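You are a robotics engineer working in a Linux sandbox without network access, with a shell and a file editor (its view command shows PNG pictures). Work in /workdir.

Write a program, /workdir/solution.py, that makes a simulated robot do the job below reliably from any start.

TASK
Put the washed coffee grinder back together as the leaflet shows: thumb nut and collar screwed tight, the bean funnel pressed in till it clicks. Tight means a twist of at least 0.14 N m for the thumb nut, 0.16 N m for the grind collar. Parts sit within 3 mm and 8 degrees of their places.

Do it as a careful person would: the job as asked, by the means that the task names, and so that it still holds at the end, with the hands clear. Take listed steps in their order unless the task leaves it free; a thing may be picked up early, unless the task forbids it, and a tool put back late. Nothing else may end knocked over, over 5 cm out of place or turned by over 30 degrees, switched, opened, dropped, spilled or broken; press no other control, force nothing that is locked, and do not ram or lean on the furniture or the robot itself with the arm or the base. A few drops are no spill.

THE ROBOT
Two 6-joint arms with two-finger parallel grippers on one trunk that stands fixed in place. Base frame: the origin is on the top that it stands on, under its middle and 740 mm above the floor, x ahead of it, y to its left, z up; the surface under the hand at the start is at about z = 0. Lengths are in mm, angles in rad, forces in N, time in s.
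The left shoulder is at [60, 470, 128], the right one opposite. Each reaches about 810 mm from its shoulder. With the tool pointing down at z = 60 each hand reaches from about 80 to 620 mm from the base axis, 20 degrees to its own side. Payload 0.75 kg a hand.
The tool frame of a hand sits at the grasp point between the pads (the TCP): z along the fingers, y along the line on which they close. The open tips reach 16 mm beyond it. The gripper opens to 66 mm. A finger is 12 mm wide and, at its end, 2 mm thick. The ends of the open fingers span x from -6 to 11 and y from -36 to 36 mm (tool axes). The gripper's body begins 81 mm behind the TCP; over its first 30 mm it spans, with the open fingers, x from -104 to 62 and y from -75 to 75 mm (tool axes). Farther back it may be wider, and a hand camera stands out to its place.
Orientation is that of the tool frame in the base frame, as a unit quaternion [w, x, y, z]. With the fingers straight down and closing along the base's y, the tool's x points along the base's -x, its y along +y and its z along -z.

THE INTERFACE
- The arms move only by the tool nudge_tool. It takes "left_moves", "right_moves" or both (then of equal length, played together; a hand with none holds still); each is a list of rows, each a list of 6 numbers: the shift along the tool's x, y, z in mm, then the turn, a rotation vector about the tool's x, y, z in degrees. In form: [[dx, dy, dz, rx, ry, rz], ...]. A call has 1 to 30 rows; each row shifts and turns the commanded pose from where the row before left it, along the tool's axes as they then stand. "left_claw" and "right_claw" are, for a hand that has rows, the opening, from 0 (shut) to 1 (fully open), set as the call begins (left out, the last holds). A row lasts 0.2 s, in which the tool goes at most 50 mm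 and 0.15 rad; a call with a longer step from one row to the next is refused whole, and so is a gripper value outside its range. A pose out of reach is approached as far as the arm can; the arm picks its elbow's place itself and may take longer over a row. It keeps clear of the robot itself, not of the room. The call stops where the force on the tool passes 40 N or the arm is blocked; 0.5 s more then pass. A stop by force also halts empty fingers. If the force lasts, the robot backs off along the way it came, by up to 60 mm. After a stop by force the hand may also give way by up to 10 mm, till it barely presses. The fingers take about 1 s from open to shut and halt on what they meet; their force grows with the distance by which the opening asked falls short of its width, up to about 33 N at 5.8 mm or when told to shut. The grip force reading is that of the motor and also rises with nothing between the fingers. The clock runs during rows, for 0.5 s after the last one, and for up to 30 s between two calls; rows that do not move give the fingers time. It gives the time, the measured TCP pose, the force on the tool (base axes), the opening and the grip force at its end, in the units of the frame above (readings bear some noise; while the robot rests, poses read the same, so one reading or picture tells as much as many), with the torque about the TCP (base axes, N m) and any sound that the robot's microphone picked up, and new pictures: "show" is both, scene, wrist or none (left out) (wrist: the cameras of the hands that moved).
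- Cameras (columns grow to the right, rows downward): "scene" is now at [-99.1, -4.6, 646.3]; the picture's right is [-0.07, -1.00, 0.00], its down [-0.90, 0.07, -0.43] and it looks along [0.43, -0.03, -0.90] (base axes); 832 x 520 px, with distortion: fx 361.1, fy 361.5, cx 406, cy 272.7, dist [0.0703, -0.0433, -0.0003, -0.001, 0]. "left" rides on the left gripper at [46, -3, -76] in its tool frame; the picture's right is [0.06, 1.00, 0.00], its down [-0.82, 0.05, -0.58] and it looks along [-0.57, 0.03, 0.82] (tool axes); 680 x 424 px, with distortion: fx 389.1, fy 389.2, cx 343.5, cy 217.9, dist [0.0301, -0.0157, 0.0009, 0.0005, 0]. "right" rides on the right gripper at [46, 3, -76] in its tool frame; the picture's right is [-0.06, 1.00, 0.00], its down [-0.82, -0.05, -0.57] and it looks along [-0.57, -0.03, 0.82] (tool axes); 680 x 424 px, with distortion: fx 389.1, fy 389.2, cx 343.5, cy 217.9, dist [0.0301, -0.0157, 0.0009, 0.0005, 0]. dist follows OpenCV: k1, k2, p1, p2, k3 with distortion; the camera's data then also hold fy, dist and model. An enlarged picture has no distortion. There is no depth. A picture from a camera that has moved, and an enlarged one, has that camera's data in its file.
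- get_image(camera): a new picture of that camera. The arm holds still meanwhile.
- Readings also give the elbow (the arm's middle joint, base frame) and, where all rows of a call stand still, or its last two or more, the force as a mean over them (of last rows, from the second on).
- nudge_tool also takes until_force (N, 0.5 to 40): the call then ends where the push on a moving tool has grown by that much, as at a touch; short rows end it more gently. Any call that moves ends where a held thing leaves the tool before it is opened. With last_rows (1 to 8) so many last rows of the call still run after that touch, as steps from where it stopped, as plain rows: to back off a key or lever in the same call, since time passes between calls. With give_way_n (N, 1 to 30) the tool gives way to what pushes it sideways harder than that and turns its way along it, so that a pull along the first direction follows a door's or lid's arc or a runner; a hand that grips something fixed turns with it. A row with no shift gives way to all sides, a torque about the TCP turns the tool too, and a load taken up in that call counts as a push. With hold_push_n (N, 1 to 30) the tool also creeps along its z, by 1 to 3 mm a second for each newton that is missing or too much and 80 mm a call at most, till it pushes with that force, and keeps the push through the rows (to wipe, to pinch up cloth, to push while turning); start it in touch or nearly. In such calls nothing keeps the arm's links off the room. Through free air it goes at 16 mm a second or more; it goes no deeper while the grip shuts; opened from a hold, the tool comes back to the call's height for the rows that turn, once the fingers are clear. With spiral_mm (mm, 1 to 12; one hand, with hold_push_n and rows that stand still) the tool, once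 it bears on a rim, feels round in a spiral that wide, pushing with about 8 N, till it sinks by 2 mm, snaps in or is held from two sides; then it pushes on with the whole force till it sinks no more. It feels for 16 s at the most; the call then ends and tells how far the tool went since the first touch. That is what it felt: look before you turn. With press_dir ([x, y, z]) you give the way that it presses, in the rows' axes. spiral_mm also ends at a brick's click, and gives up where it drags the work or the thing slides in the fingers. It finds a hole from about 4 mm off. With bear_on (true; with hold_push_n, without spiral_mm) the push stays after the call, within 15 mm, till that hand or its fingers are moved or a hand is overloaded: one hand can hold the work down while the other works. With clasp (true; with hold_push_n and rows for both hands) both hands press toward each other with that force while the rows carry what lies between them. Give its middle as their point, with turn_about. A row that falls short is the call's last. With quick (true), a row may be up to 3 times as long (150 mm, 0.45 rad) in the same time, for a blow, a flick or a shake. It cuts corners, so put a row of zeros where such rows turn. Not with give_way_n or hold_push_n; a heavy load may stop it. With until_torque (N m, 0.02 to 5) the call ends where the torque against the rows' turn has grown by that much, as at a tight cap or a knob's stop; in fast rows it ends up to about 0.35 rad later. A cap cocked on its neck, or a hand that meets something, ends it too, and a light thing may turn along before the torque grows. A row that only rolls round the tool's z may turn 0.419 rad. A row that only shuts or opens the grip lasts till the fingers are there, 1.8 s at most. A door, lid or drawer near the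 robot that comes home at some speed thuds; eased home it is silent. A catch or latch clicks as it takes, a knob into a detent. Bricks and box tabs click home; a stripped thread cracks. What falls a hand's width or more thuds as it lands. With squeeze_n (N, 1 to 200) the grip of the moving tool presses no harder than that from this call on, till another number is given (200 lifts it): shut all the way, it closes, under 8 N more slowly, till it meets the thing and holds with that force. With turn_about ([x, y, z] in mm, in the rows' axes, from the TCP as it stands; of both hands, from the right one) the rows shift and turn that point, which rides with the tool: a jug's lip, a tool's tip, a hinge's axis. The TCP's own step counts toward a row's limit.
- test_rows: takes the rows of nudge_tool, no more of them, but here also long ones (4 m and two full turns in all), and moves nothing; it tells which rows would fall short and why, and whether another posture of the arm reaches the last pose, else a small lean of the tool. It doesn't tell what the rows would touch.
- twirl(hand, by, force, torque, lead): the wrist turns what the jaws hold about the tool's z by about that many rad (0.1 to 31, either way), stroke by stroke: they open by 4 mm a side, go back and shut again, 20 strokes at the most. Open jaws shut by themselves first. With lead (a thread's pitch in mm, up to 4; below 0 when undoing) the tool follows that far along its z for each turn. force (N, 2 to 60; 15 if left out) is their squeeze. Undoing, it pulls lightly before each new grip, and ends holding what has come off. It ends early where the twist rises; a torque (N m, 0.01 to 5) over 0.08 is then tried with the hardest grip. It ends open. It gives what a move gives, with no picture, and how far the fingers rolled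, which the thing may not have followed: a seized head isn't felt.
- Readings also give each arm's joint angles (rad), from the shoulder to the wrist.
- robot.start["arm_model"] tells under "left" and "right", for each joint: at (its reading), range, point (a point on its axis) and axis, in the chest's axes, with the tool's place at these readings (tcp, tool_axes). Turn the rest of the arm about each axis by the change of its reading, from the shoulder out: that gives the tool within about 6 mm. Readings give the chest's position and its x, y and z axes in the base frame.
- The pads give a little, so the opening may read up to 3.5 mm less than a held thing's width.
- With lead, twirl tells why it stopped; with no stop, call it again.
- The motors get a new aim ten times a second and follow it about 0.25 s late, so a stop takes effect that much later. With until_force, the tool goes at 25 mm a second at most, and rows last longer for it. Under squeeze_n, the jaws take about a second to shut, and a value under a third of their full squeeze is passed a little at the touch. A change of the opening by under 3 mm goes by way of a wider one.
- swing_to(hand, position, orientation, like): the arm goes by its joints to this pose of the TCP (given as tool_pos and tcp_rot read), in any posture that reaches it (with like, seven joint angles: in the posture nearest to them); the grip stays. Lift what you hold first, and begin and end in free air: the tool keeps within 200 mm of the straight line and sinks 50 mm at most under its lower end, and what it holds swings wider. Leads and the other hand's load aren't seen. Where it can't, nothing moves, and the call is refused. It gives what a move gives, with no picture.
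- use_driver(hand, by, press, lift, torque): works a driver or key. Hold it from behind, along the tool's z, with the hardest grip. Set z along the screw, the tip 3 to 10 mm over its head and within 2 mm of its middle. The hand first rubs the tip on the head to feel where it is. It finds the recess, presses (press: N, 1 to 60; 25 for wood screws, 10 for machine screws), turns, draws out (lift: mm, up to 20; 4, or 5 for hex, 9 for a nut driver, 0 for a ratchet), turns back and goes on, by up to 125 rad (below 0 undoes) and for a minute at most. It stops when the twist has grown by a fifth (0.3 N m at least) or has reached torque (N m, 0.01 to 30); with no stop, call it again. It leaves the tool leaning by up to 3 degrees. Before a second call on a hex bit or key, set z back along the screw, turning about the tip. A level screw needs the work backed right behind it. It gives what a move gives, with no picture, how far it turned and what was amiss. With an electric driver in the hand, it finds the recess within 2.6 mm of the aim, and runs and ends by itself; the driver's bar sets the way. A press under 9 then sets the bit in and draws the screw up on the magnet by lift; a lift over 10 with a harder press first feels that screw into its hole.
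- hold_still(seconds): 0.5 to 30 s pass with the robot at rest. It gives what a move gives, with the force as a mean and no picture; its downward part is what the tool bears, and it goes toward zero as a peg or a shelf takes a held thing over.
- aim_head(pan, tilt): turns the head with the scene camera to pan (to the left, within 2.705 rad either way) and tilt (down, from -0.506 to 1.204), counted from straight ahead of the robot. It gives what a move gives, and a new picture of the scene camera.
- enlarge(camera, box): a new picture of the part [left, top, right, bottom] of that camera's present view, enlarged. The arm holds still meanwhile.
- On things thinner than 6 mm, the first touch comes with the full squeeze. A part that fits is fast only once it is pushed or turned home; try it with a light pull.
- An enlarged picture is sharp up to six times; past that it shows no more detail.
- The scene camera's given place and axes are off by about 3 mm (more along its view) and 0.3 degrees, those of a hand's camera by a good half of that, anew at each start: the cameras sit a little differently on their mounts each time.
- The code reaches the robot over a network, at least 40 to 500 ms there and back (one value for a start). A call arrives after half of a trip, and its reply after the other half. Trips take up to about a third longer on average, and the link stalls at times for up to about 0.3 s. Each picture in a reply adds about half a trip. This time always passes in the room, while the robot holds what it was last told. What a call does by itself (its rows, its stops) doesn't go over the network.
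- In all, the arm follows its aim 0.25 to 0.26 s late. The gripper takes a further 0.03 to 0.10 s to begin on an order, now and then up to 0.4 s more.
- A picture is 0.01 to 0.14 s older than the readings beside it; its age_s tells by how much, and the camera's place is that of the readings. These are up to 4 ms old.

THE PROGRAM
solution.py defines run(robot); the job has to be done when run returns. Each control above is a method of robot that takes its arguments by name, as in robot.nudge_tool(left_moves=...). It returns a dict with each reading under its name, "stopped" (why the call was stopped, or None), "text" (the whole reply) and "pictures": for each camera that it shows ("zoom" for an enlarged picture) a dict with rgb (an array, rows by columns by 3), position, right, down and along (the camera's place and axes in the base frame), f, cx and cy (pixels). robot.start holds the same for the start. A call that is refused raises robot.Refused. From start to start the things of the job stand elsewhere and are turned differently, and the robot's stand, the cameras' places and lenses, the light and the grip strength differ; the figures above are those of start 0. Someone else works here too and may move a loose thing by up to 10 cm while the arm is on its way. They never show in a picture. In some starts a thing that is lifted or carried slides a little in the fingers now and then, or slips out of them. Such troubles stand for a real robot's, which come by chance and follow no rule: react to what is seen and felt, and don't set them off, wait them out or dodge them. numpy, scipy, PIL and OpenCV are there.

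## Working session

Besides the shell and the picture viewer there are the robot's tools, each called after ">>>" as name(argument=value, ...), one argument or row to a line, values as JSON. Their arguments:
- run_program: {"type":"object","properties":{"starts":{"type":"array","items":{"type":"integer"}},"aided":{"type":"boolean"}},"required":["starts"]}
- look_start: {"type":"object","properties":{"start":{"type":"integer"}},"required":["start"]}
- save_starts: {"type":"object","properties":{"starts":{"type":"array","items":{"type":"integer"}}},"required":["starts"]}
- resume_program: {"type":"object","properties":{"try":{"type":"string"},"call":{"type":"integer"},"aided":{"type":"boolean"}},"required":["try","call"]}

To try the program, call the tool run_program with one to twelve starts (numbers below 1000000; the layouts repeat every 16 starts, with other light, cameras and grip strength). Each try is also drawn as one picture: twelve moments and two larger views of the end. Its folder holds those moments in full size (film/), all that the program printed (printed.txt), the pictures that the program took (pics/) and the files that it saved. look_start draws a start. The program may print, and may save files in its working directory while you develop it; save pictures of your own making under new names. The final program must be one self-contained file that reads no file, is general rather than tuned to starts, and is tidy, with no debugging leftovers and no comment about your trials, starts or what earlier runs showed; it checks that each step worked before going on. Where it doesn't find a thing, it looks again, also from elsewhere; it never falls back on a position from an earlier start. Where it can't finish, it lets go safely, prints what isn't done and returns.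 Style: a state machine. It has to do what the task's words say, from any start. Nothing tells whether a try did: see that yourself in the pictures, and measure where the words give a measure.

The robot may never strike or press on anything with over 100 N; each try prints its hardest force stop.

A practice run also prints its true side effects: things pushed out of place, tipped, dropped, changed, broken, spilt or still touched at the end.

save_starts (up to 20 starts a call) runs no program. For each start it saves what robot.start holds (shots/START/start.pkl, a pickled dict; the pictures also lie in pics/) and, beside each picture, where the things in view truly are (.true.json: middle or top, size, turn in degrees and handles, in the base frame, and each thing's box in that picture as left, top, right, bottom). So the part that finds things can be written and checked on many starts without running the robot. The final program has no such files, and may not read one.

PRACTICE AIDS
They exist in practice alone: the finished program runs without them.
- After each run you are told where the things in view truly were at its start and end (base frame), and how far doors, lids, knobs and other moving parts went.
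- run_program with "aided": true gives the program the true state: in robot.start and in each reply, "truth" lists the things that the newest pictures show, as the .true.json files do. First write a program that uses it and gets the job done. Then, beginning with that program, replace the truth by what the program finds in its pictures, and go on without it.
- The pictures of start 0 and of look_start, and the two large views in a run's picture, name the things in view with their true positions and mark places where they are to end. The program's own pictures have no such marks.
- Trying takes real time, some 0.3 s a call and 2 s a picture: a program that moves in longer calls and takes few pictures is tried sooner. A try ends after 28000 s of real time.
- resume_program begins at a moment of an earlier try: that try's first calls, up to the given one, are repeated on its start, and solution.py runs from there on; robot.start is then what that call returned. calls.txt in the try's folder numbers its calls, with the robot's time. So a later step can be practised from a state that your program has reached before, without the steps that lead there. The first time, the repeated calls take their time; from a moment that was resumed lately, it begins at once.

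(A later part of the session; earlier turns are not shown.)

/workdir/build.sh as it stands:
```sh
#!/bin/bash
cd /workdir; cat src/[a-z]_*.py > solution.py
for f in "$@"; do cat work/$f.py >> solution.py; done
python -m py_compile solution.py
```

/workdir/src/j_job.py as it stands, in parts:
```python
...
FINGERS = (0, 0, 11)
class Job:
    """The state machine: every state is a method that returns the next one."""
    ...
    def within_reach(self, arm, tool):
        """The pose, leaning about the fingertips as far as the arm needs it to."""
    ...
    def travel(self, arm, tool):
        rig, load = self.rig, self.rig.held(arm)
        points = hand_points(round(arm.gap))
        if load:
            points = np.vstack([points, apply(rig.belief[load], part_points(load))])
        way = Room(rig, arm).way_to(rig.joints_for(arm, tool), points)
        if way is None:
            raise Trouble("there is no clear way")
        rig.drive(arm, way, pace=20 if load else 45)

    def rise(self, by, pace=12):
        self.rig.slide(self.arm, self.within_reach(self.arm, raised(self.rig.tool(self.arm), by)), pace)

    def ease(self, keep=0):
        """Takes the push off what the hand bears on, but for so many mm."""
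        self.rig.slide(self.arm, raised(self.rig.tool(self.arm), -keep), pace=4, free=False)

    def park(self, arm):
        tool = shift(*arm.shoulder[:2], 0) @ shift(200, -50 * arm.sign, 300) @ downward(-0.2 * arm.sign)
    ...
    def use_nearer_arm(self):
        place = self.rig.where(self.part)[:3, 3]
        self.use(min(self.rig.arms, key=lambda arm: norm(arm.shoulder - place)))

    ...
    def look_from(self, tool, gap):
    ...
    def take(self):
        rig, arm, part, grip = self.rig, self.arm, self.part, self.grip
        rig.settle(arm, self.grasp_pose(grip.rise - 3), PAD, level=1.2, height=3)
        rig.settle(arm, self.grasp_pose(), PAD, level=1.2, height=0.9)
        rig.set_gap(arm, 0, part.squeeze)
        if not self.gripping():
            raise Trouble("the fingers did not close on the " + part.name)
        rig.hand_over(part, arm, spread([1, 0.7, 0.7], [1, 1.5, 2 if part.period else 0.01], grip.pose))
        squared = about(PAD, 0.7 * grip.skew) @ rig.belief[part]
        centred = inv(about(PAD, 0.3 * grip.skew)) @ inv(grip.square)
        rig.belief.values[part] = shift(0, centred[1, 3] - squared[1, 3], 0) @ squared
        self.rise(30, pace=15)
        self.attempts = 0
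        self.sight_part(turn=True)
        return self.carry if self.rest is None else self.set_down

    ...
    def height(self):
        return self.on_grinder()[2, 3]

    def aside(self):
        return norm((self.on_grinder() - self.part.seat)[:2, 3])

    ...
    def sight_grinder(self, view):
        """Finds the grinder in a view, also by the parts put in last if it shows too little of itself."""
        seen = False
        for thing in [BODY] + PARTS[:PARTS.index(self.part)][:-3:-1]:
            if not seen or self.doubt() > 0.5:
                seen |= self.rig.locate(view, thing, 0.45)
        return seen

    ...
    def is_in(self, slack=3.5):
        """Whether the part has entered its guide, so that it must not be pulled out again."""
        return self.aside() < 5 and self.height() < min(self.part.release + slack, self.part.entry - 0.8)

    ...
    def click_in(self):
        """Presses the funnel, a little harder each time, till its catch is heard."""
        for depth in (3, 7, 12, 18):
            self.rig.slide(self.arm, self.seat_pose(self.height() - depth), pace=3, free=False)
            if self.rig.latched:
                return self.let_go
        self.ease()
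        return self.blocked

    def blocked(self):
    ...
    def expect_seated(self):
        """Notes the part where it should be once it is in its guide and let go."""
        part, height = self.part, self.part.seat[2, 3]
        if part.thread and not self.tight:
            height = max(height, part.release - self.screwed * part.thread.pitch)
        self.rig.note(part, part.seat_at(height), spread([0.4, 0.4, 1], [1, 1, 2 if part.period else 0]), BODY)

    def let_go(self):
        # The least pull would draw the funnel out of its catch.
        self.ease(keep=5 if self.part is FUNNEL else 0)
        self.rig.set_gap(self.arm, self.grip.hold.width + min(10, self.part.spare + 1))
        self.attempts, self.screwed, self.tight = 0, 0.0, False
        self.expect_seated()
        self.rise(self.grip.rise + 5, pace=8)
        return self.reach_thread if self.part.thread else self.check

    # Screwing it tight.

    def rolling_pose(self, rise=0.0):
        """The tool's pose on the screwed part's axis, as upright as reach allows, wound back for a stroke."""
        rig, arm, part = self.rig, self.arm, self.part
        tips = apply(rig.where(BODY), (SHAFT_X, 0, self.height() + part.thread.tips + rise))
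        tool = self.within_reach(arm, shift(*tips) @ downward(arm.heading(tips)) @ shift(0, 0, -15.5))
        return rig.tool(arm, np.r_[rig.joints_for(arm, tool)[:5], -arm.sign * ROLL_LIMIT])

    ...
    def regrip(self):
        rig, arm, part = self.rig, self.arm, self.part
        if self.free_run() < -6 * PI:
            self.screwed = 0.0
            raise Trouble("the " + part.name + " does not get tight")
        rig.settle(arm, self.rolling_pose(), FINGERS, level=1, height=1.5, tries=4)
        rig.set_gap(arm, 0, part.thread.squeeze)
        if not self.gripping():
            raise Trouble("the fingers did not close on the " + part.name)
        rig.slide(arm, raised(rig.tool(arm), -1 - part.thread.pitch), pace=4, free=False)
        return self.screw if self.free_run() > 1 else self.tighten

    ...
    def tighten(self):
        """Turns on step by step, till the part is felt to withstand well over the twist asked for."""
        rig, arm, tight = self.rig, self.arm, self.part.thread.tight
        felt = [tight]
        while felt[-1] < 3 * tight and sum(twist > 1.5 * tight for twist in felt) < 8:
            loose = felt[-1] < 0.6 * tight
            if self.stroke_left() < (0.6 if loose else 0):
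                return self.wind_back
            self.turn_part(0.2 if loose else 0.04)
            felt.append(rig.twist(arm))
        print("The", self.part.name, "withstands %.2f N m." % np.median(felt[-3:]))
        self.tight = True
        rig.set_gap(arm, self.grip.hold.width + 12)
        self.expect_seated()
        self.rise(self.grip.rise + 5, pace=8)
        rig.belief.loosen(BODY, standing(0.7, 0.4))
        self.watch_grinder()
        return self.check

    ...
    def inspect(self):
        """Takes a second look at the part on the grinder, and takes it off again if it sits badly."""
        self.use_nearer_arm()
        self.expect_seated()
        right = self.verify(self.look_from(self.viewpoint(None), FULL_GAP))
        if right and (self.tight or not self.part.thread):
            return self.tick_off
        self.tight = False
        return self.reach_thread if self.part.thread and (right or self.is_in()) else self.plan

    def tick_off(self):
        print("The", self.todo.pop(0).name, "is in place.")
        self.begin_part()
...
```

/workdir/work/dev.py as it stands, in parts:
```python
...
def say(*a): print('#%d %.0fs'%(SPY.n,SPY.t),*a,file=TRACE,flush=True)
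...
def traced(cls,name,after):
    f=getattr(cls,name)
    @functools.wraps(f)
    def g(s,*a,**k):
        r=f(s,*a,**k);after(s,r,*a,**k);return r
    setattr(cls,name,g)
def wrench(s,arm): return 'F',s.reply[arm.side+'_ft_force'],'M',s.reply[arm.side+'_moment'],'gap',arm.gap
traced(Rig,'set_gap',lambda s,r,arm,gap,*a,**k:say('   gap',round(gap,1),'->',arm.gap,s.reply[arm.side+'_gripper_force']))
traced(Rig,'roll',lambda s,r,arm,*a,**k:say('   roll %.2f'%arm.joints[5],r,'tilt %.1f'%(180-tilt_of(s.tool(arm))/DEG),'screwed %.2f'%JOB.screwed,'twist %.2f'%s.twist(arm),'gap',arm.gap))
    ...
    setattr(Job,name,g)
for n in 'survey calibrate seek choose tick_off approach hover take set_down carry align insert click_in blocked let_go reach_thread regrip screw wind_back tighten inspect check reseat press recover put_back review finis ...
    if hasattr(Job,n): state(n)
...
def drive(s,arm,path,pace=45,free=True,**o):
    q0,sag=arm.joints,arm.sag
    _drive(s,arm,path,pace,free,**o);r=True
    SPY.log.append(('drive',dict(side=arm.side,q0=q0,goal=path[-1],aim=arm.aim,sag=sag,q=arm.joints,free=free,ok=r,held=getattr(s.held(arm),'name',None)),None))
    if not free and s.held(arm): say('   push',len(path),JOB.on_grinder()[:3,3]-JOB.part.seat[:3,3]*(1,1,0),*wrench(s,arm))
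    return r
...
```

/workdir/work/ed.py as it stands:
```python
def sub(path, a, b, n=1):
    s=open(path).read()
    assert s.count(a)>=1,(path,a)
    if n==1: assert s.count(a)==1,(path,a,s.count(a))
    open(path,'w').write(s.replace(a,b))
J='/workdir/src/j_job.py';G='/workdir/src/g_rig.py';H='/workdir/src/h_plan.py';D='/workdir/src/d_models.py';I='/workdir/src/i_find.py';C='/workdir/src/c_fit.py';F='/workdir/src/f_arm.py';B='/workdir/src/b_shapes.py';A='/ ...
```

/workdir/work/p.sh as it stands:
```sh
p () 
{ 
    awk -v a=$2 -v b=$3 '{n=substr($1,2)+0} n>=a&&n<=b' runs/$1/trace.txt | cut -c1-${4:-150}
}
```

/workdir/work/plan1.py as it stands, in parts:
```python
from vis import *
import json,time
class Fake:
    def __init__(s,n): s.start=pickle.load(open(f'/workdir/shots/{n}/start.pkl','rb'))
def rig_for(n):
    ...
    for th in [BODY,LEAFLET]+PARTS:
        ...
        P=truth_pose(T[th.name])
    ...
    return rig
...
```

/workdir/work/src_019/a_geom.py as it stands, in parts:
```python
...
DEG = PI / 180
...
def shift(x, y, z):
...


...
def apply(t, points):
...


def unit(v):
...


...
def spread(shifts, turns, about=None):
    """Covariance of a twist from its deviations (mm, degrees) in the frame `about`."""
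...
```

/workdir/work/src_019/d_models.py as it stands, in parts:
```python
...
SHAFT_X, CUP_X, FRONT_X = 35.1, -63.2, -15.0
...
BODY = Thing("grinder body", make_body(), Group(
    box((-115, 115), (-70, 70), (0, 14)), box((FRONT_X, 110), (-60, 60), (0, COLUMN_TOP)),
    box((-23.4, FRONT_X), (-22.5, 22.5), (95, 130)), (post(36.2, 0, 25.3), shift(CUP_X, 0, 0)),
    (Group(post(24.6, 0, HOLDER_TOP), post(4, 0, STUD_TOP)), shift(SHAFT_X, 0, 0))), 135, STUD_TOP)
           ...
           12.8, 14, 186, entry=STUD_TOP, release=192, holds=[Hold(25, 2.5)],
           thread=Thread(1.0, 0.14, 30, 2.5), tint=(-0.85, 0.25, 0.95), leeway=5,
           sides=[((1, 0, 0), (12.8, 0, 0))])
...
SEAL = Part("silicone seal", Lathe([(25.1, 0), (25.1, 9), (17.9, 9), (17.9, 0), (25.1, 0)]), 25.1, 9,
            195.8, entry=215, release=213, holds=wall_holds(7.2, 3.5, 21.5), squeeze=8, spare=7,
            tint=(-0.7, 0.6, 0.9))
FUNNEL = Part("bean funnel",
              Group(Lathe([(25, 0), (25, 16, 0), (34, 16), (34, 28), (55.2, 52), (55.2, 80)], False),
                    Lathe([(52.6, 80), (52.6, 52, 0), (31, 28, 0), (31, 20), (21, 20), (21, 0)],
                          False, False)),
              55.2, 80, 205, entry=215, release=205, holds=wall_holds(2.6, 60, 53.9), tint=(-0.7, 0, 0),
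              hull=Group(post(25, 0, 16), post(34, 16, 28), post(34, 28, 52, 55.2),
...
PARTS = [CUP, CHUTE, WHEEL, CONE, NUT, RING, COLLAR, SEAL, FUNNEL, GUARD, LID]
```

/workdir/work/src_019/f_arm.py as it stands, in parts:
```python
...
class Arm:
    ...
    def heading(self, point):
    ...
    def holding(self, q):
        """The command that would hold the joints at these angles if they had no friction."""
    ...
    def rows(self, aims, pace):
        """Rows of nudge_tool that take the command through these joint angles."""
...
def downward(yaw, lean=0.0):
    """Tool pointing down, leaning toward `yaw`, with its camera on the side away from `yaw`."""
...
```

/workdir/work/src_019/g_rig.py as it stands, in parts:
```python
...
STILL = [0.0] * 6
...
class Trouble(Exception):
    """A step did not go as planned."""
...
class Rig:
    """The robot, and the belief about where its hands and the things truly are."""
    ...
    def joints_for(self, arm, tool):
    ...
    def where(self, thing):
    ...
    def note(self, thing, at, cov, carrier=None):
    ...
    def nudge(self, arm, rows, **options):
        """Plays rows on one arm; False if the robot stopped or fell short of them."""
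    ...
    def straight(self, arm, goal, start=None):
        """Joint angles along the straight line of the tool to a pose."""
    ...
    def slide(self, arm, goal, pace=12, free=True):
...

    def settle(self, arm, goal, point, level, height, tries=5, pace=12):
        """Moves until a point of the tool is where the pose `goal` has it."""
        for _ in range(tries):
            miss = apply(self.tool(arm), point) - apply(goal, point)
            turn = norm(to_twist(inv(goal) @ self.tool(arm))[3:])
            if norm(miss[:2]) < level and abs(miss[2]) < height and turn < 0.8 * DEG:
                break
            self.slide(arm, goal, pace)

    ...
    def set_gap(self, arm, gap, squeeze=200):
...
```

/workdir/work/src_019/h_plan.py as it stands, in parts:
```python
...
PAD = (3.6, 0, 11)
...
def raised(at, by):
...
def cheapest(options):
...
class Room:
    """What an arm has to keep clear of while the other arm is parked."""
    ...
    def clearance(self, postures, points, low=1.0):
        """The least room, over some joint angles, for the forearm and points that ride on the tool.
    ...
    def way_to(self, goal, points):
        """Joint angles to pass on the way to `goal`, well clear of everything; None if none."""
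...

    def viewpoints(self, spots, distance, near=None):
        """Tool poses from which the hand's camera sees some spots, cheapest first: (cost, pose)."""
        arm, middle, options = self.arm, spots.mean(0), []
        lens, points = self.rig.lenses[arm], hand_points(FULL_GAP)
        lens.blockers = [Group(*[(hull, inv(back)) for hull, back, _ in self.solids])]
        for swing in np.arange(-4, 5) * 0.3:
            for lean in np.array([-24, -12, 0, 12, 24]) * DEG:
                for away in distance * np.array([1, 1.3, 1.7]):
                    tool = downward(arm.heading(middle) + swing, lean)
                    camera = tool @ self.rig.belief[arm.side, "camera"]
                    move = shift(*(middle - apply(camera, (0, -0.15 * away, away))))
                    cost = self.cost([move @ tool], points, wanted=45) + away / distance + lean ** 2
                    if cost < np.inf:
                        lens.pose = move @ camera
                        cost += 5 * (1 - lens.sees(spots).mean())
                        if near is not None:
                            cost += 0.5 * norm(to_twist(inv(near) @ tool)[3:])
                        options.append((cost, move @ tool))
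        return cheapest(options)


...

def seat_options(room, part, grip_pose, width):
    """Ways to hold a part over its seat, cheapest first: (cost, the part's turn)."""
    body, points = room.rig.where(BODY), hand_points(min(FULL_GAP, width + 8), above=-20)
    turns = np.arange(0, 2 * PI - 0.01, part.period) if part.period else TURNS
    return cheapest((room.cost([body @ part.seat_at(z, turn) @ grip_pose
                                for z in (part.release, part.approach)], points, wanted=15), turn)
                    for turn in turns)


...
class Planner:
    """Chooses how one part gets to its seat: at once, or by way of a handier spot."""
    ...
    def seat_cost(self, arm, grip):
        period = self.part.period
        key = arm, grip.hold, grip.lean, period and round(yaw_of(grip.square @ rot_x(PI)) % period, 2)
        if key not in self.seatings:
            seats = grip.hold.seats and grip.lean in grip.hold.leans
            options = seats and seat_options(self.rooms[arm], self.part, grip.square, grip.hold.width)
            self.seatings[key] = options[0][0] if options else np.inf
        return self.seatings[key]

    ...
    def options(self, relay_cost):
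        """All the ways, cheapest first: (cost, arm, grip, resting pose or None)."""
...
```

```bash
cd /workdir && PYTHONPATH=work python - <<'EOF'
from ed import *
sub(G,'''    def settle(self, arm, goal''','''    def bear(self, arm, depth=0.0):
        """Aims so many mm under the tool, with no push against the joints' friction that a jolt could set free."""
        arm.slid = arm.holding(self.joints_for(arm, raised(self.tool(arm), -depth)))
        if not self.nudge(arm, arm.rows([arm.slid], 4) + [STILL]):
            raise Trouble("the arm was stopped")

    def settle(self, arm, goal''')
sub(J,'''    def ease(self, keep=0):
        """Takes the push off what the hand bears on, but for so many mm."""
        self.rig.slide(self.arm, raised(self.rig.tool(self.arm), -keep), pace=4, free=False)

''','')
sub(J,'''        self.ease(keep=5 if self.part is FUNNEL else 0)
''','''        self.rig.bear(self.arm, 4 if self.part is FUNNEL else 0)
''')
sub(J,'''        self.ease()
        return self.blocked
''','''        self.rig.bear(self.arm)
        return self.blocked
''')
sub(J,'''        rig.set_gap(arm, 0, part.squeeze)
''','''        rig.bear(arm)
        rig.set_gap(arm, 0, part.squeeze)
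''')
sub(J,'''        rig.set_gap(arm, 0, part.thread.squeeze)
''','''        rig.bear(arm, 3 + part.thread.pitch)
        rig.set_gap(arm, 0, part.thread.squeeze)
''')
sub(J,'''        rig.slide(arm, raised(rig.tool(arm), -1 - part.thread.pitch), pace=4, free=False)
''','')
sub(J,'''        felt = [tight]
        while felt[-1] < 3 * tight and sum(twist > 1.5 * tight for twist in felt) < 8:
''','''        felt = [0.0, tight]
        while not (felt[-1] > 3 * tight and felt[-2] > tight) and sum(twist > 1.5 * tight for twist in felt) < 8:
''')
# way out
sub(H,'''    def viewpoints(self''','''    def way_out(self, points):
        """Joint angles along the short straight move that gains the most room."""
        tool, ways = self.rig.tool(self.arm), []
        for direction in filter(any, itertools.product((-1, 0, 1), (-1, 0, 1), (0, 1))):
            way = self.rig.straight(self.arm, shift(*60 * unit(np.array(direction))) @ tool)
            if all(map(in_range, way)):
                ways.append((-3 * self.clearance(way, points) - self.clearance(way[-1:], points), way))
        return cheapest(ways)[0][1] if ways else []

    def viewpoints(self''')
sub(J,'''        way = Room(rig, arm).way_to(rig.joints_for(arm, tool), points)
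        if way is None:
''','''        room = Room(rig, arm)
        way = room.way_to(rig.joints_for(arm, tool), points)
        if way is None and room.clearance([arm.joints], points) < 30:
            rig.drive(arm, room.way_out(points), pace=8)
            way = room.way_to(rig.joints_for(arm, tool), points)
        if way is None:
''')
# headroom
sub(H,'def seat_options(room, part, grip_pose, width):','def seat_options(room, part, grip_pose, width, headroom=0.0):')
sub(H,'for z in (part.release, part.approach)], points','for z in (part.release, part.approach + headroom)], points')
sub(H,'self.part, grip.square, grip.hold.width)','self.part, grip.square, grip.hold.width, 15)')
# seal
sub(J,'''        return self.reach_thread if self.part.thread else self.check

''','''        return self.reach_thread if self.part.thread else self.press_seal if self.part is SEAL else self.check

    def over_shaft(self, height, ahead=0.0):
        """The tool's pose with the fingertips on the shaft's axis at a height, as upright as reach allows."""
        tips = apply(self.rig.where(BODY), (SHAFT_X, 0, height))
        return self.within_reach(self.arm, shift(*tips) @ downward(self.arm.heading(tips)) @ shift(ahead, 0, -15.5))

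    def press_seal(self):
        """Presses the seal flat into the collar with the fingertips."""
        rig, top = self.rig, SEAL.seat[2, 3] + SEAL.height
        self.use_nearer_arm()
        if not self.sight_grinder(self.look_from(self.over_shaft(top + 45, -PAD[0]), 38)):
            raise Trouble("the grinder is not where it was seen")
        rig.settle(self.arm, self.over_shaft(top + 27, -PAD[0]), FINGERS, level=1, height=3)
        rig.slide(self.arm, self.over_shaft(top - 1, -PAD[0]), pace=4, free=False)
        self.expect_seated()
        self.rise(30, pace=8)
        return self.check

''')
sub(J,'''        """The tool's pose on the screwed part's axis, as upright as reach allows, wound back for a stroke."""
        rig, arm, part = self.rig, self.arm, self.part
        tips = apply(rig.where(BODY), (SHAFT_X, 0, self.height() + part.thread.tips + rise))
        tool = self.within_reach(arm, shift(*tips) @ downward(arm.heading(tips)) @ shift(0, 0, -15.5))
''','''        """The tool's pose on the screwed part's axis, wound back for a stroke."""
        rig, arm = self.rig, self.arm
        tool = self.over_shaft(self.height() + self.part.thread.tips + rise)
''')
sub(J,'''        self.tight = False
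        return self.reach_thread if self.part.thread and (right or self.is_in()) else self.plan
''','''        self.tight = False
        if self.part.thread and (right or self.is_in()):
            return self.reach_thread
        return self.press_seal if self.part is SEAL and self.aside() < 4 else self.plan
''')
EOF
sed -i "s/check reseat press recover/check press_seal recover/" work/dev.py
cat >> work/dev.py <<'EOF'
traced(Rig,'bear',lambda s,r,arm,depth=0:say('   bear',depth,'z %.1f'%s.tool(arm)[2,3],*wrench(s,arm)))
EOF
sed -i "s/'->',arm.gap,s.reply\[arm.side+'_gripper_force'\]))/'->',arm.gap,s.reply[arm.side+'_gripper_force'],'z %.1f'%s.tool(arm)[2,3]))/" work/dev.py
./build.sh dev; cat work/plan3.py | head -60
```

```text
from plan1 import *
rng=np.random.default_rng(int(sys.argv[1]))
for p in [PARTS[int(k)] for k in sys.argv[2:]]:
  for ri,rest in enumerate(p.rests[1:]):
    out=[];t=time.time()
    for k in range(8):
        rig=rig_for(int(rng.integers(16)))
        for q in PARTS[:PARTS.index(p)]: rig.note(q,q.seat,spread(1,1),BODY)
        home=rig.where(p)[:3,3] if p in rig.carrier else np.array([250,200,0.])
        rig.forget(p);room=Room(rig,rig.arms[0])
        while True:
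            xy=home+rng.uniform(0,.7)*(rig.where(BODY)[:3,3]-home)+rng.normal(0,25,3)
            at=shift(xy[0],xy[1],0)@rot_z(rng.uniform(0,7))@rest
            if room.distances(apply(at,part_points(p))).min()>10: break
        rig.note(p,at,standing(1))
        o=Planner(rig,p).options(1.2)
        out.append('NONE' if not o else '%s%d/%.1f%s'%(o[0][1].side[0],round(o[0][2].lean/DEG),o[0][0],'' if o[0][3] is None else '>'))
    print(p.name,ri,round(tilt_of(rest)/DEG),' '.join(out),'%.0fs'%(time.time()-t),flush=True)
```

```bash
cd /workdir/work && cat plan2.py | head -30; sed -i 's/goal=path\[-1\]/goal=path[-1] if len(path) else q0/' dev.py; cat > plan4.py <<'EOF'
from plan1 import *
for k in map(int,sys.argv[1:]):
    rig=rig_for(k);out=[]
    for p in PARTS:
        if p in rig.carrier:
            o=Planner(rig,p).options(1.2)
            out.append('NONE' if not o else '%s%d/%.1f%s'%(o[0][1].side[0],round(o[0][2].lean/DEG),o[0][0],'' if o[0][3] is None else '>'))
        else: out.append('-')
        rig.note(p,p.seat,spread(1,1),BODY)
    print(k,' '.join('%-9s'%x for x in out),flush=True)
EOF
(timeout 560 python plan4.py 0 1 2 3 4 5 6 7 > /tmp/a.txt 2>&1 &  timeout 560 python plan4.py 8 9 10 11 12 13 14 15 > /tmp/b.txt 2>&1; wait); cat /tmp/a.txt /tmp/b.txt
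```

```text
from plan1 import *
for n in map(int,sys.argv[1:]):
    rig=rig_for(n);out=[];t=time.time()
    for p in PARTS:
        if p in rig.carrier:
            P=Planner(rig,p);o=P.options(1.2)
            def f(o,at):
                g=o[2];c=P.rooms[o[1]].clearance([rig.joints_for(o[1],raised(at@g.pose,r)) for r in (0,g.rise)],hand_points(g.opening),-99)
                return '%s%d%s%s/%.1f%s'%(o[1].side[0],round(g.lean/DEG),'' if not g.skew.any() else 's%d,%d'%tuple(np.round(g.skew[::2]/DEG)),'w%d'%g.hold.width if p is CHUTE else '',o[0],'(c%d)'%c if c<15 else '')
            out.append(p.name.split()[-1][:3]+':'+('NONE' if not o else f(o[0],rig.where(p))+('' if o[0][3] is None else '>'+f(P.direct(o[0][3])[0],o[0][3]))))
        rig.note(p,p.seat,spread(1,1),BODY)
    print(n,' '.join(out),'%.0fs'%(time.time()-t))
0 l16/0.4   l-10/0.9  r16/0.4   l24/0.5   l24/0.9   r32/2.1   l24/0.6   l24/0.8   r24/0.8   r40/2.7   r32/1.5  
1 r16/0.4   r24/3.1>  l16/0.3   l16/0.5   l16/0.2   l16/0.4   l16/0.9   l16/0.3   l32/1.0   r8/2.2>   r0/2.0>  
2 l16/0.4   l-10/1.6> l8/0.1    l8/0.1    l8/0.1    l8/0.2    l8/0.1    l8/0.0    l24/0.4   r0/1.8>   r0/1.6>  
3 r16/0.4   l0/0.5    l0/0.0    l0/0.0    l0/0.0    r48/3.2>  l8/0.1    l0/0.1    r24/0.8   r16/1.9>  l24/0.4  
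missing 4 leaflet
4 r16/0.4   l0/0.7    l24/0.5   l24/0.8   l16/0.7   l24/0.8   l24/0.6   l24/0.8   l32/0.8   r0/3.5>   r48/2.3  
5 r16/0.4   l8/1.0    l8/0.1    l8/0.5    l-20/1.0  l8/0.1    l8/0.1    l8/0.1    l32/0.9   r0/2.0>   r40/1.6  
missing 6 leaflet
6 r16/0.4   r24/1.0   r16/0.3   l0/1.4>   l0/1.4>   l0/1.6>   l40/1.7   l0/1.5>   r24/0.5   r40/2.7   r32/1.2  
missing 7 leaflet
7 r16/0.4   l0/1.4>   l0/1.4>   l0/1.4>   l0/1.4>   r32/1.4   r24/0.4   l0/1.5>   r24/0.5   r32/2.0   r32/1.2  
8 r24/1.0   l24/1.9>  l0/1.4>   r16/0.2   r16/0.2   l0/1.6>   r16/0.5   l0/1.5>   r24/0.5   r32/2.0   r32/1.2  
9 l16/0.4   l8/0.2    l8/0.1    l0/0.3    l16/0.2   l8/0.1    l8/0.0    l8/0.1    r0/1.4>   r0/1.8>   r0/1.6>  
10 l16/0.4   l8/0.3    l16/0.2   l16/0.3   l16/0.3   l16/0.2   l16/0.2   l16/0.2   r40/1.4   l32/1.3   r0/2.0>  
11 r16/0.4   l0/1.4>   l24/0.8   l0/1.4>   r16/0.2   l32/1.1   r32/0.9   l32/1.1   r16/0.2   r24/0.8   r24/0.6  
12 l16/0.4   l0/1.4>   r8/0.1    l0/1.3>   l32/1.1   l0/1.4>   l0/1.4>   l0/1.3>   r16/0.3   r32/1.2   r24/0.8  
13 r16/0.4   r48/3.9>  r16/0.3   l8/1.5>   l16/1.5>  l-10/1.9> l0/1.6>   r32/1.0   r24/0.5   r32/2.0   r32/1.2  
missing 14 leaflet
14 r16/0.4   l0/0.3    l-10/2.1> l24/0.8   l16/0.7   l24/0.7   l24/0.5   l24/0.8   r40/1.9   r0/3.5>   r48/2.3  
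15 r16/0.4   l8/0.2    l16/0.3   l16/0.3   r16/0.2   l24/1.0   r16/0.7   l16/0.4   r24/0.4   r32/1.3   r32/1.1  
```

```bash
cd /workdir && grep -l "def SETUP" work/*.py; for f in $(grep -l "def SETUP" work/*.py | tail -2); do echo "## $f"; cat $f; done; sed -n 436,443p runs/019_start63/calls.txt | cut -c1-150
```

```text
436 845.0 s nudge_tool
437 846.5 s nudge_tool
438 847.5 s nudge_tool
439 849.3 s nudge_tool
440 850.1 s nudge_tool
441 851.5 s nudge_tool
442 853.8 s nudge_tool
443 858.5 s nudge_tool
```

```bash
cd /workdir && cat > work/from_seal.py <<'EOF'
def SETUP(job):
    global find_body
    done=PARTS[:7];job.todo=PARTS[7:9];old=find_body
    def find_body(rig,view):
        ok=old(rig,view)
        for p in done+[SEAL]: rig.note(p,p.seat,spread(.5,1),BODY)
        return ok
    gone=Rig.is_gone
    Rig.is_gone=lambda s,v,t: t is not SEAL and gone(s,v,t)
    Job.inspect=lambda j: j.press_seal
    if 'dummy' not in globals():
        fp=find_parts
        job.missing=lambda:[p for p in PARTS[7:] if p not in job.rig.carrier]
EOF
./build.sh dev from_seal
```

```text
(no output)
```

>>> resume_program(
  try="019_start63",
  call=442,
  aided=true,
)

```text
start 63: the program ran to its end; ended at 972 s after 61 calls; force stops 0; side effects: none; picture: runs/020_start63/film.png
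truly, at the start (base frame, mm): dosing cup middle [153.0, -165.0, 31.0], turned -44.0 degrees; grounds chute middle [94.0, 197.0, 22.0], turned -108.0 degrees; sweeper wheel middle [278.0, 327.0, 5.0], turned 105.0 degrees; cone burr middle [258.0, 250.0, 11.0], turned 39.0 degrees; ring burr middle [313.0, 122.0, 12.0], turned -108.0 degrees; silicone seal middle [214.0, 118.0, 5.0], turned -73.0 degrees; finger guard middle [250.0, -319.0, 28.0], turned 170.0 degrees; funnel lid middle [431.0, -395.0, 16.0], turned 49.0 degrees; thumb nut middle [87.0, -62.0, 7.0], turned 105.0 degrees; grind collar middle [464.0, -57.0, 27.0], turned -84.0 degrees; bean funnel middle [440.0, -203.0, 40.0], turned 152.0 degrees; grinder body middle [275.0, -10.0, 99.0], turned -90.0 degrees; leaflet middle [522.0, 357.0, 133.0], turned -88.0 degrees
truly, at the end (base frame, mm): dosing cup middle [213.0, -11.0, 47.0], turned -104.0 degrees; grounds chute middle [232.0, -10.0, 121.0], turned -90.0 degrees; ring burr middle [311.0, -10.0, 180.0], turned -90.0 degrees; silicone seal middle [310.0, -11.0, 200.0], turned -73.0 degrees; finger guard middle [250.0, -319.0, 28.0], turned 170.0 degrees; funnel lid middle [431.0, -395.0, 16.0], turned 49.0 degrees; thumb nut middle [310.0, -10.0, 193.0], turned 40.0 degrees; grind collar middle [310.0, -10.0, 188.0], turned -100.0 degrees; bean funnel middle [310.0, -10.0, 245.0], turned -176.0 degrees; leaflet middle [522.0, 357.0, 133.0], turned -88.0 degrees
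['stopped', 'text', 'time', 'left_tool_pos', 'left_tcp_rot', 'left_ft_force', 'left_moment', 'left_finger_gap', 'left_gripper_force', 'left_joint angles', 'left_elbow', 'right_tool_pos', 'right_tcp_rot', 'right_ft_force', 'right_moment', 'right_finger_gap', 'right_gripper_force', 'right_joint angles', 'right_elbow', "left joints allow a turn about the tool's z of", 'chest position', 'chest axes', 'head pan, tilt', 'truth', 'pictures', 'arm_model'] []
The silicone seal is in place.
The bean funnel is in place.
The grinder is put together.
time 971.6 calls 58
```

```bash
cd /workdir && source work/p.sh; p 020_start63 18 70 170 | grep -v "fit \(finger g\|funnel\)"; python work/t36.py 020_start63 22 32 "silicone seal" | grep -v "^     t" | cut -c1-120
```

```text
#18 896s    gap 36 -> 36.1 0.1 z 261.2
#20 899s    fit grinder body  0.77 n224 s0 [ 0.2 -0.8  0.5 -0.  -0.1 -0.1]
#20 899s -- calibrate
#20 899s -- seek
#20 899s -- choose
#20 899s -- press_seal
#21 901s    gap 38 -> 38.1 0.2 z 259.6
#23 904s    fit grinder body  0.97 n66 s0 [-0.2  0.2 -0.2 -0.   0.1  0. ]
#23 904s    fit grind collar  0.64 n163 s0 [-0.   0.1  0.4  0.1 -0.2 -0. ]
#23 904s    fit ring burr  0.45 n27 s0 [-0.  -0.1  0.   0.1  0.   0. ]
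#26 911s -- check
#27 912s    fit grinder body  0.94 n67 s0 [ 0.2  0.  -0.1 -0.   0.  -0. ]
#27 912s    fit silicone seal  0.76 n148 s1 [ 0.3 -0.6  0.1  0.4  0.3 -0. ]
#27 912s    fit silicone seal wide 0.80 n148 s0 [ 0.1 -0.9  0.7  0.1  1.  -0. ]
#27 912s    seated silicone seal [ 0.1 -0.3  0. ] tilt 0.4
#27 912s    TRUTH silicone seal [-0.1 -1. ] [196.0, 205.0] yaw -73.0 tilt 0 | body [275.0, -10.0, 99.0] -90.0 0
#27 912s -- tick_off
#27 912s -- choose
#27 912s ===== bean funnel right at [ 443.6 -201.4   -0. ] tilt 0 lean 24 skew [0. 0. 0.] rest None
#27 912s -- approach
#28 914s    gap 20.6 -> 21.0 0.0 z 251.5
#30 920s    fit bean funnel  0.52 n275 s1 [-1.3  1.5 -1.1 -0.   0.2  0.2]
#30 920s    fit bean funnel wide 0.52 n277 s0 [-1.1  1.8 -1.3 -0.1  0.2  0. ]
#30 920s -- hover
#32 923s    fit bean funnel  0.52 n232 s1 [-1.   0.1 -0.6 -0.1  0.1  0.1]
#32 923s    fit bean funnel wide 0.52 n232 s0 [-1.   0.1 -0.6 -0.2 -0.   0.1]
#32 923s -- take
#36 929s    bear 0 z 77.5 F [0.3, -0.4, -1.8] M [0.05, 0.15, -0.01] gap 21.0
#37 930s    gap 0 -> 1.4 29.7 z 77.7
#39 933s    fit bean funnel  0.49 n370 s1 [-0.4 -1.   0.  -0.1  0.1  0. ]
#39 933s    fit bean funnel wide 0.48 n374 s0 [-0.6 -1.2  0.2 -0.1 -0.1  0.2]
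#39 933s -- carry
#40 933s    fit grinder body  0.87 n484 s0 [ 0.1 -0.  -0.1  0.  -0.   0. ]
#40 933s    fit grinder body wide 0.87 n484 s0 [ 0.1 -0.  -0.1  0.  -0.   0. ]
#41 941s -- align
#42 942s    fit bean funnel  0.57 n373 s0 [-0.  -0.1  0.1 -0.  -0.1  0. ]
#42 942s    fit bean funnel wide 0.57 n374 s0 [-0.1 -0.2  0.2 -0.1 -0.2  0.1]
#42 942s    fit grinder body  0.90 n22 s1 [ 2.4  0.4  0.5  0.1 -0.2 -0.2]
#42 942s    fit silicone seal  0.51 n7 s0 [ 0.3  0.2  0.3  0.1 -0.1 -0. ]
#42 942s    fit grind collar  0.69 n37 s1 [ 2.   0.1  0.3  0.1 -0.2 -0.2]
#43 942s    fit grinder body  0.85 n263 s0 [ 0. -0. -0.  0.  0.  0.]
#43 942s    fit silicone seal  0.65 n71 s0 [-0.1 -0.1 -0.  -0.  -0.1 -0. ]
#43 942s    fit grind collar  0.54 n166 s0 [-0.1  0.1 -0.1 -0.  -0.2  0. ]
#43 942s    fit bean funnel  0.65 n688 s2 [ 0.   0.8 -0.2 -0.2 -0.3 -0. ]
#43 942s    sighted [ -2.3   0.1 233.7] doubt 0.43
#43 942s    TRUTH bean funnel [-2.1  0. ] [233.0, 314.0] yaw -176.0 tilt 0 | body [275.0, -10.0, 99.0] -90.0 0
#46 948s    fit bean funnel  0.54 n371 s0 [-0.1 -0.   0.   0.  -0.   0. ]
#46 948s    fit bean funnel wide 0.54 n371 s0 [-0.2 -0.2  0.2 -0.  -0.1  0.1]
#46 948s    fit grinder body  0.87 n24 s0 [ 0.   0.3  0.2  0.  -0.   0.1]
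#46 948s    fit silicone seal  0.68 n14 s0 [-0.  0.  0.  0. -0.  0.]
#46 948s    fit grind collar  0.65 n46 s0 [ 0.2  0.1  0.2  0.  -0.  -0. ]
#46 948s    sighted [ -0.5  -0.9 224.9] doubt 0.48
#46 948s    TRUTH bean funnel [-0.1 -1. ] [225.0, 305.0] yaw -177.0 tilt 0 | body [275.0, -10.0, 99.0] -90.0 0
#47 950s    aligned [ -0.3  -0.5 219. ]
#47 950s -- insert
#48 951s    push 2 [  0.5   0.6 211.9] F [9.6, 12.7, 7.4] M [-0.19, 0.16, 0.05] gap 1.4
#49 954s    push 2 [  0.3   0.1 205.8] F [10.4, 12.1, 6.5] M [-0.17, 0.17, 0.06] gap 1.4
#49 954s -- click_in
#50 955s    push 2 [  0.1   0.  205.7] F [9.6, 12.5, 7.7] M [-0.22, 0.15, 0.04] gap 1.4
#51 957s    push 2 [  0.6   0.4 205.3] F [8.7, 10.0, 7.7] M [-0.21, 0.17, 0.06] gap 1.4
#52 960s    !! {'heard': 'snap'}
#52 960s    push 3 [  0.9   0.7 204.3] F [6.7, 9.4, 11.2] M [-0.4, 0.33, 0.12] gap 1.4
#52 960s -- let_go
#53 961s    bear 4 z 282.0 F [5.7, 8.1, 9.7] M [-0.52, 0.33, 0.04] gap 1.4
#54 962s    gap 12.6 -> 12.6 0.1 z 282.0
#55 965s -- check
#56 966s    fit grinder body  0.91 n17 s0 [-0.5  0.3  0.1  0.   0.   0.1]
#56 966s    fit silicone seal  0.00 n0 s0 [-0.  0.  0. -0.  0.  0.]
#56 966s    fit grind collar  0.66 n20 s0 [ 0.1  0.   0.   0.  -0.  -0. ]
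#57 966s    fit grinder body  0.84 n299 s0 [ 0. -0. -0.  0.  0. -0.]
#57 966s    fit bean funnel  0.64 n638 s0 [-0.2 -0.   0.2 -0.  -0.  -0. ]
#57 966s    fit bean funnel wide 0.65 n638 s0 [-0.5 -0.   0.4 -0.   0.   0. ]
#57 966s    seated bean funnel [-0.1 -0.   0.1] tilt 0.0
#57 966s    TRUTH bean funnel [-0.1  0. ] [205.0, 285.0] yaw -176.0 tilt 0 | body [275.0, -10.0, 99.0] -90.0 0
#57 966s -- tick_off
#57 966s -- choose
#57 966s -- finish
22 nudge_tool right 7 [-92.5  -30.03  -3.55  -2.8   -8.42 -40.27] {}
         silicone seal [311.0, -11.0, 209.0] [192.0, 226.0] -74.0 22
23 nudge_tool right 1 [0. 0. 0. 0. 0. 0.] {'show': 'wrist'}
         silicone seal [311.0, -11.0, 209.0] [192.0, 226.0] -74.0 22
24 nudge_tool right 4 [ 2.   -0.06 21.34 -0.11  2.4  -0.07] {}
         silicone seal [311.0, -11.0, 209.0] [192.0, 226.0] -74.0 22
25 nudge_tool right 9 [ 0.77 -0.3  23.49 -0.1   4.59 -0.02] {}
         silicone seal [310.0, -11.0, 200.0] [196.0, 205.0] -73.0 0
26 nudge_tool right 9 [  1.58   0.74 -42.27   0.25  -6.56  -0.29] {}
         silicone seal [310.0, -11.0, 200.0] [196.0, 205.0] -73.0 0
27 nudge_tool right 1 [0. 0. 0. 0. 0. 0.] {'show': 'wrist'}
         silicone seal [310.0, -11.0, 200.0] [196.0, 205.0] -73.0 0
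28 nudge_tool right 1 [0. 0. 0. 0. 0. 0.] {'squeeze_n': 200, 'right_claw': 0.31212121212121213}
         silicone seal [310.0, -11.0, 200.0] [196.0, 205.0] -73.0 0
29 nudge_tool right 19 [ 233.83 -192.2    35.04    8.06  -16.11   26.67] {}
         silicone seal [310.0, -11.0, 200.0] [196.0, 205.0] -73.0 0
30 nudge_tool right 1 [0. 0. 0. 0. 0. 0.] {'show': 'wrist'}
         silicone seal [310.0, -11.0, 200.0] [196.0, 205.0] -73.0 0
31 nudge_tool right 7 [-118.21  -54.23  106.15    1.94   -0.07    4.56] {}
         silicone seal [310.0, -11.0, 200.0] [196.0, 205.0] -73.0 0
32 nudge_tool right 1 [0. 0. 0. 0. 0. 0.] {'show': 'wrist'}
         silicone seal [310.0, -11.0, 200.0] [196.0, 205.0] -73.0 0
```

```bash
cd /workdir && cat > work/from_nut.py <<'EOF'
def SETUP(job):
    global find_body
    done=PARTS[:4];job.todo=PARTS[4:];old=find_body
    def find_body(rig,view):
        ok=old(rig,view)
        for p in done: rig.note(p,p.seat,spread(.5,1),BODY)
        return ok
    tick=Job.tick_off
    def tick_off(j):
        tick(j)
        return j.finish
    Job.tick_off=tick_off
EOF
./build.sh dev from_nut
```

```text
(no output)
```

>>> resume_program(
  try="019_start60",
  call=207,
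  aided=true,
)

```text
start 60: the program ran to its end; ended at 746 s after 146 calls; force stops 0; side effects: none; picture: runs/021_start60/film.png
truly, at the start (base frame, mm): dosing cup middle [107.0, -126.0, 31.0], turned -102.0 degrees; grounds chute middle [360.0, 102.0, 22.0], turned -14.0 degrees; sweeper wheel middle [142.0, 58.0, 5.0], turned 159.0 degrees; cone burr middle [348.0, 335.0, 11.0], turned -151.0 degrees; ring burr middle [434.0, 131.0, 12.0], turned -144.0 degrees; silicone seal middle [153.0, 303.0, 5.0], turned 48.0 degrees; finger guard middle [266.0, -363.0, 28.0], turned 51.0 degrees; funnel lid middle [461.0, -258.0, 16.0], turned 133.0 degrees; thumb nut middle [282.0, 184.0, 7.0], turned 72.0 degrees; grind collar middle [424.0, 304.0, 27.0], turned 82.0 degrees; bean funnel middle [235.0, -213.0, 40.0], turned 108.0 degrees; grinder body middle [325.0, -60.0, 99.0], turned -90.0 degrees; leaflet middle [599.0, 240.0, 133.0], turned -90.0 degrees
truly, at the end (base frame, mm): dosing cup middle [263.0, -60.0, 47.0], turned -27.0 degrees; grounds chute middle [282.0, -61.0, 121.0], turned -90.0 degrees; sweeper wheel middle [360.0, -60.0, 160.0], turned 91.0 degrees; cone burr middle [360.0, -60.0, 175.0], turned 174.0 degrees; ring burr middle [434.0, 131.0, 12.0], turned -144.0 degrees; silicone seal middle [153.0, 303.0, 5.0], turned 48.0 degrees; finger guard middle [266.0, -363.0, 28.0], turned 51.0 degrees; funnel lid middle [461.0, -258.0, 16.0], turned 133.0 degrees; thumb nut middle [360.0, -60.0, 193.0], turned -158.0 degrees; grind collar middle [424.0, 304.0, 27.0], turned 82.0 degrees; bean funnel middle [231.0, -203.0, 40.0], turned 98.0 degrees
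['stopped', 'text', 'time', 'left_tool_pos', 'left_tcp_rot', 'left_ft_force', 'left_moment', 'left_finger_gap', 'left_gripper_force', 'left_joint angles', 'left_elbow', 'right_tool_pos', 'right_tcp_rot', 'right_ft_force', 'right_moment', 'right_finger_gap', 'right_gripper_force', 'right_joint angles', 'right_elbow', "right joints allow a turn about the tool's z of", 'chest position', 'chest axes', 'head pan, tilt', 'truth', 'pictures', 'arm_model'] []
The thumb nut withstands 0.39 N m.
The thumb nut is in place.
Not done: ring burr, grind collar, silicone seal, bean funnel, finger guard, funnel lid
time 746.0 calls 143
```

```bash
cd /workdir && source work/p.sh; p 021_start60 18 150 150 | grep -v "fit \(finger g\|funnel\|grind c\|sil\|ring\|sweep\|cone\)" | grep -v "roll.*True" | head -120
```

```text
#18 504s    gap 36 -> 36.0 0.1 z 264.3
#20 507s    fit grinder body  0.83 n333 s1 [ 0.8 -0.6 -0.3 -0.3 -0.1  0. ]
#20 507s -- calibrate
#20 507s -- seek
#21 509s    gap 66.0 -> 66.1 0.1 z 261.2
#23 514s    fit grinder body  0.77 n210 s1 [ 2.   1.6  0.3  0.2 -0.2 -0.4]
#23 514s -- seek
#25 518s    fit grinder body  0.69 n212 s1 [-2.4 -0.1 -1.3 -0.1  0.3  0. ]
#25 518s    fit thumb nut  0.74 n44 s0 [ 0.  0. -0.  0. -0. -0.]
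#25 518s -- seek
#25 518s -- choose
#25 518s ===== thumb nut right at [ 278.5 -244.4   -0. ] tilt 0 lean 54 skew [0. 0. 0.] rest [230.  80.]
#25 518s -- approach
#26 523s    gap 43.0 -> 42.9 0.2 z 159.8
#28 527s    fit thumb nut  0.91 n48 s1 [-0.1  1.2  1.1  0.2  0.  -0. ]
#28 527s    fit thumb nut wide 0.91 n48 s0 [-0.3  1.6  0.5  0.1 -0.  -0. ]
#28 527s    fit bean funnel  0.70 n481 s2 [ 0.  -0.9  0.4 -0.2 -0.4  0.3]
#28 527s -- hover
#30 532s    fit thumb nut  0.81 n96 s1 [ 1.6 -0.1  1.6  0.2 -0.3 -0. ]
#30 532s    fit thumb nut wide 0.81 n96 s1 [ 1.8 -0.2  1.7  0.1 -0.3  0.1]
#30 532s -- take
#32 535s    bear 0 z 18.0 F [0.8, -0.4, -1.6] M [0.04, 0.07, 0.07] gap 42.9
#33 536s    gap 0 -> 22.3 32.8 z 18.0
#35 539s    fit thumb nut  0.95 n68 s0 [ 0.3 -0.2  0.5 -0.3  0.1  0.2]
#35 539s    fit thumb nut wide 0.96 n67 s0 [ 0.4 -0.4  0.5 -0.4  0.1  0. ]
#35 539s -- set_down
#38 554s    fit thumb nut  0.97 n67 s0 [ 0.1 -0.  -0.1 -0.   0.   0. ]
#38 554s    fit thumb nut wide 0.98 n67 s0 [ 0.1 -0.1 -0.1 -0.1  0.1  0. ]
#40 557s    push 2 [-136.4  141.2   -3.9] F [-1.8, 2.9, 1.6] M [-0.12, -0.03, -0.24] gap 22.3
#41 558s    gap 43.0 -> 43.5 0.0 z 13.2
#43 561s    fit thumb nut  0.93 n43 s1 [ 1.1 -0.5 -5.   0.2 -0.5  0.1]
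#43 561s -- choose
#43 561s ===== thumb nut right at [230.9  80.6  -0. ] tilt 0 lean 8 skew [0. 0. 0.] rest None
#43 561s -- approach
#45 567s    fit thumb nut  0.89 n58 s0 [-0.7 -0.4  0.6 -0.1  0.1  0. ]
#45 567s    fit thumb nut wide 0.88 n58 s0 [-0.9 -0.4  0.2 -0.   0.   0. ]
#45 567s -- hover
#47 569s    fit thumb nut  0.82 n82 s0 [-0.3  0.6 -0.1 -0.  -0.   0. ]
#47 569s    fit thumb nut wide 0.82 n82 s0 [-0.3  0.6 -0.1  0.  -0.  -0. ]
#47 569s -- take
#50 574s    bear 0 z 19.2 F [-1.1, -5.4, -0.9] M [0.29, 0.01, -0.02] gap 43.5
#51 576s    gap 0 -> 23.8 33.3 z 19.4
#53 578s    fit thumb nut  0.96 n70 s0 [-0.2  0.1 -0.1  0.2 -0.   0. ]
#53 578s    fit thumb nut wide 0.96 n70 s0 [-0.2  0.1 -0.1  0.3 -0.  -0. ]
#53 578s -- carry
#54 578s    fit grinder body  0.75 n299 s0 [ 0.1 -0.1 -0.1 -0.  -0.   0.1]
#54 578s    fit grinder body wide 0.75 n300 s0 [ 0.1 -0.1 -0.2 -0.  -0.   0.1]
#55 586s -- align
#56 586s    fit thumb nut  0.91 n70 s0 [-0.   0.  -0.   0.1 -0.   0. ]
#56 586s    fit thumb nut wide 0.92 n70 s0 [-0.1  0.1 -0.1  0.4  0.   0. ]
#56 586s    fit grinder body  0.78 n167 s4 [ 3.  -3.1  1.5 -0.3 -0.5 -0.2]
#56 586s    sighted [ -1.6   1.  219.9] doubt 0.46
#56 586s    TRUTH thumb nut [-1.1  1. ] [219.0, 234.0] yaw -158.0 tilt 0 | body [325.0, -60.0, 99.0] -90.0 0
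#58 590s    fit thumb nut  0.88 n70 s0 [ 0.   0.   0.   0.1 -0.1 -0. ]
#58 590s    fit thumb nut wide 0.88 n70 s0 [ 0.1  0.   0.   0.2 -0.2  0. ]
#58 590s    fit grinder body  0.81 n174 s1 [ 0.  -0.3 -0.2 -0.1 -0.1 -0.1]
#58 590s    sighted [ -0.1   0.7 206.4] doubt 0.41
#58 590s    TRUTH thumb nut [-0.1  1. ] [206.0, 220.0] yaw -158.0 tilt 0 | body [325.0, -60.0, 99.0] -90.0 0
#60 593s    aligned [  0.4  -0.2 201.3]
#60 593s -- insert
#61 595s    push 2 [  0.1   0.2 193.9] F [9.2, 11.8, 3.9] M [-0.2, 0.17, -0.03] gap 23.8
#62 596s    push 2 [ -0.3  -0.2 192.6] F [9.0, 12.9, 4.7] M [-0.23, 0.21, 0.0] gap 23.8
#62 596s -- let_go
#63 597s    bear 0 z 212.3 F [1.6, 2.6, -2.4] M [-0.04, 0.03, -0.01] gap 23.8
#64 598s    gap 35 -> 34.8 0.1 z 212.4
#65 600s -- reach_thread
#66 602s    gap 43.0 -> 42.6 0.1 z 240.2
#68 608s    fit grinder body  0.81 n192 s0 [ 0.5 -0.2  0.  -0.1 -0.1  0. ]
#68 608s    fit thumb nut  0.78 n80 s0 [-0.   0.2  0.4 -0.3  0.1  0. ]
#68 608s    fit thumb nut wide 0.81 n79 s0 [0.  0.3 0.8 0.  0.3 0. ]
#70 611s    seated thumb nut [-0.   0.1  6.3] tilt 0.3
#70 611s    TRUTH thumb nut [-0.1  0. ] [192.0, 206.0] yaw -158.0 tilt 0 | body [325.0, -60.0, 99.0] -90.0 0
#70 611s -- regrip
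#72 615s    bear 4.0 z 202.6 F [3.6, 5.0, 1.0] M [-0.01, -0.03, 0.01] gap 42.6
#73 616s    gap 0 -> 22.3 33.4 z 202.8
#73 616s -- screw
#74 620s -- wind_back
#75 621s    gap 37 -> 37.1 0.0 z 202.2
#76 625s -- regrip
#78 628s    bear 4.0 z 202.0 F [9.2, 13.0, 5.0] M [-0.22, 0.12, -0.05] gap 37.1
#79 629s    gap 0 -> 22.3 33.3 z 202.1
#79 629s -- screw
#80 633s -- wind_back
#81 634s    gap 37 -> 37.1 0.0 z 202.3
#82 638s -- regrip
#84 641s    bear 4.0 z 201.9 F [-2.9, -3.6, -4.5] M [0.18, -0.18, 0.03] gap 37.1
#85 642s    gap 0 -> 22.3 33.5 z 202.1
#85 642s -- screw
#86 646s -- wind_back
#87 648s    gap 37 -> 37.1 0.0 z 203.3
#88 652s -- regrip
#91 655s    bear 4.0 z 202.8 F [8.0, 11.6, 5.1] M [-0.23, 0.12, -0.03] gap 37.1
#92 657s    gap 0 -> 22.3 32.8 z 201.6
#92 657s -- screw
#93 661s -- wind_back
#94 662s    gap 37 -> 37.1 0.1 z 200.7
#95 666s -- regrip
#97 668s    bear 4.0 z 201.4 F [8.0, 12.4, 5.2] M [-0.25, 0.13, 0.0] gap 37.1
#98 670s    gap 0 -> 22.3 33.5 z 201.3
#98 670s -- screw
#99 674s -- wind_back
#100 675s    gap 37 -> 37.1 0.1 z 201.1
#101 678s -- regrip
#104 683s    bear 4.0 z 202.1 F [8.1, 10.7, 5.2] M [-0.24, 0.14, 0.01] gap 37.1
#105 684s    gap 0 -> 22.3 33.2 z 200.9
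#105 684s -- screw
#106 688s -- wind_back
#107 690s    gap 37 -> 37.4 0.0 z 200.0
#108 694s -- regrip
#110 696s    bear 4.0 z 199.5 F [7.6, 12.1, 5.1] M [-0.25, 0.08, 0.04] gap 37.4
#111 697s    gap 0 -> 22.3 33.3 z 199.5
#111 697s -- screw
#112 700s -- wind_back
#113 702s    gap 37 -> 37.4 0.0 z 199.6
#114 704s -- regrip
#116 706s    bear 4.0 z 203.2 F [5.9, 7.6, 4.5] M [-0.15, 0.23, 0.01] gap 37.4
#117 708s    gap 0 -> 22.3 33.0 z 199.1
#117 708s -- tighten
#139 737s    gap 37 -> 37.4 0.0 z 198.9
#141 739s    fit grinder body  0.84 n598 s0 [-0.   0.  -0.1  0.  -0.   0. ]
```

```bash
cd /workdir && sed -i 's/Thread(1.0, 0.14, 30, 2.5)/Thread(1.0, 0.14, 30, 5)/' src/d_models.py && ./build.sh dev && rm -rf work/src_022 && cp -r src work/src_022
```

```text
(no output)
```

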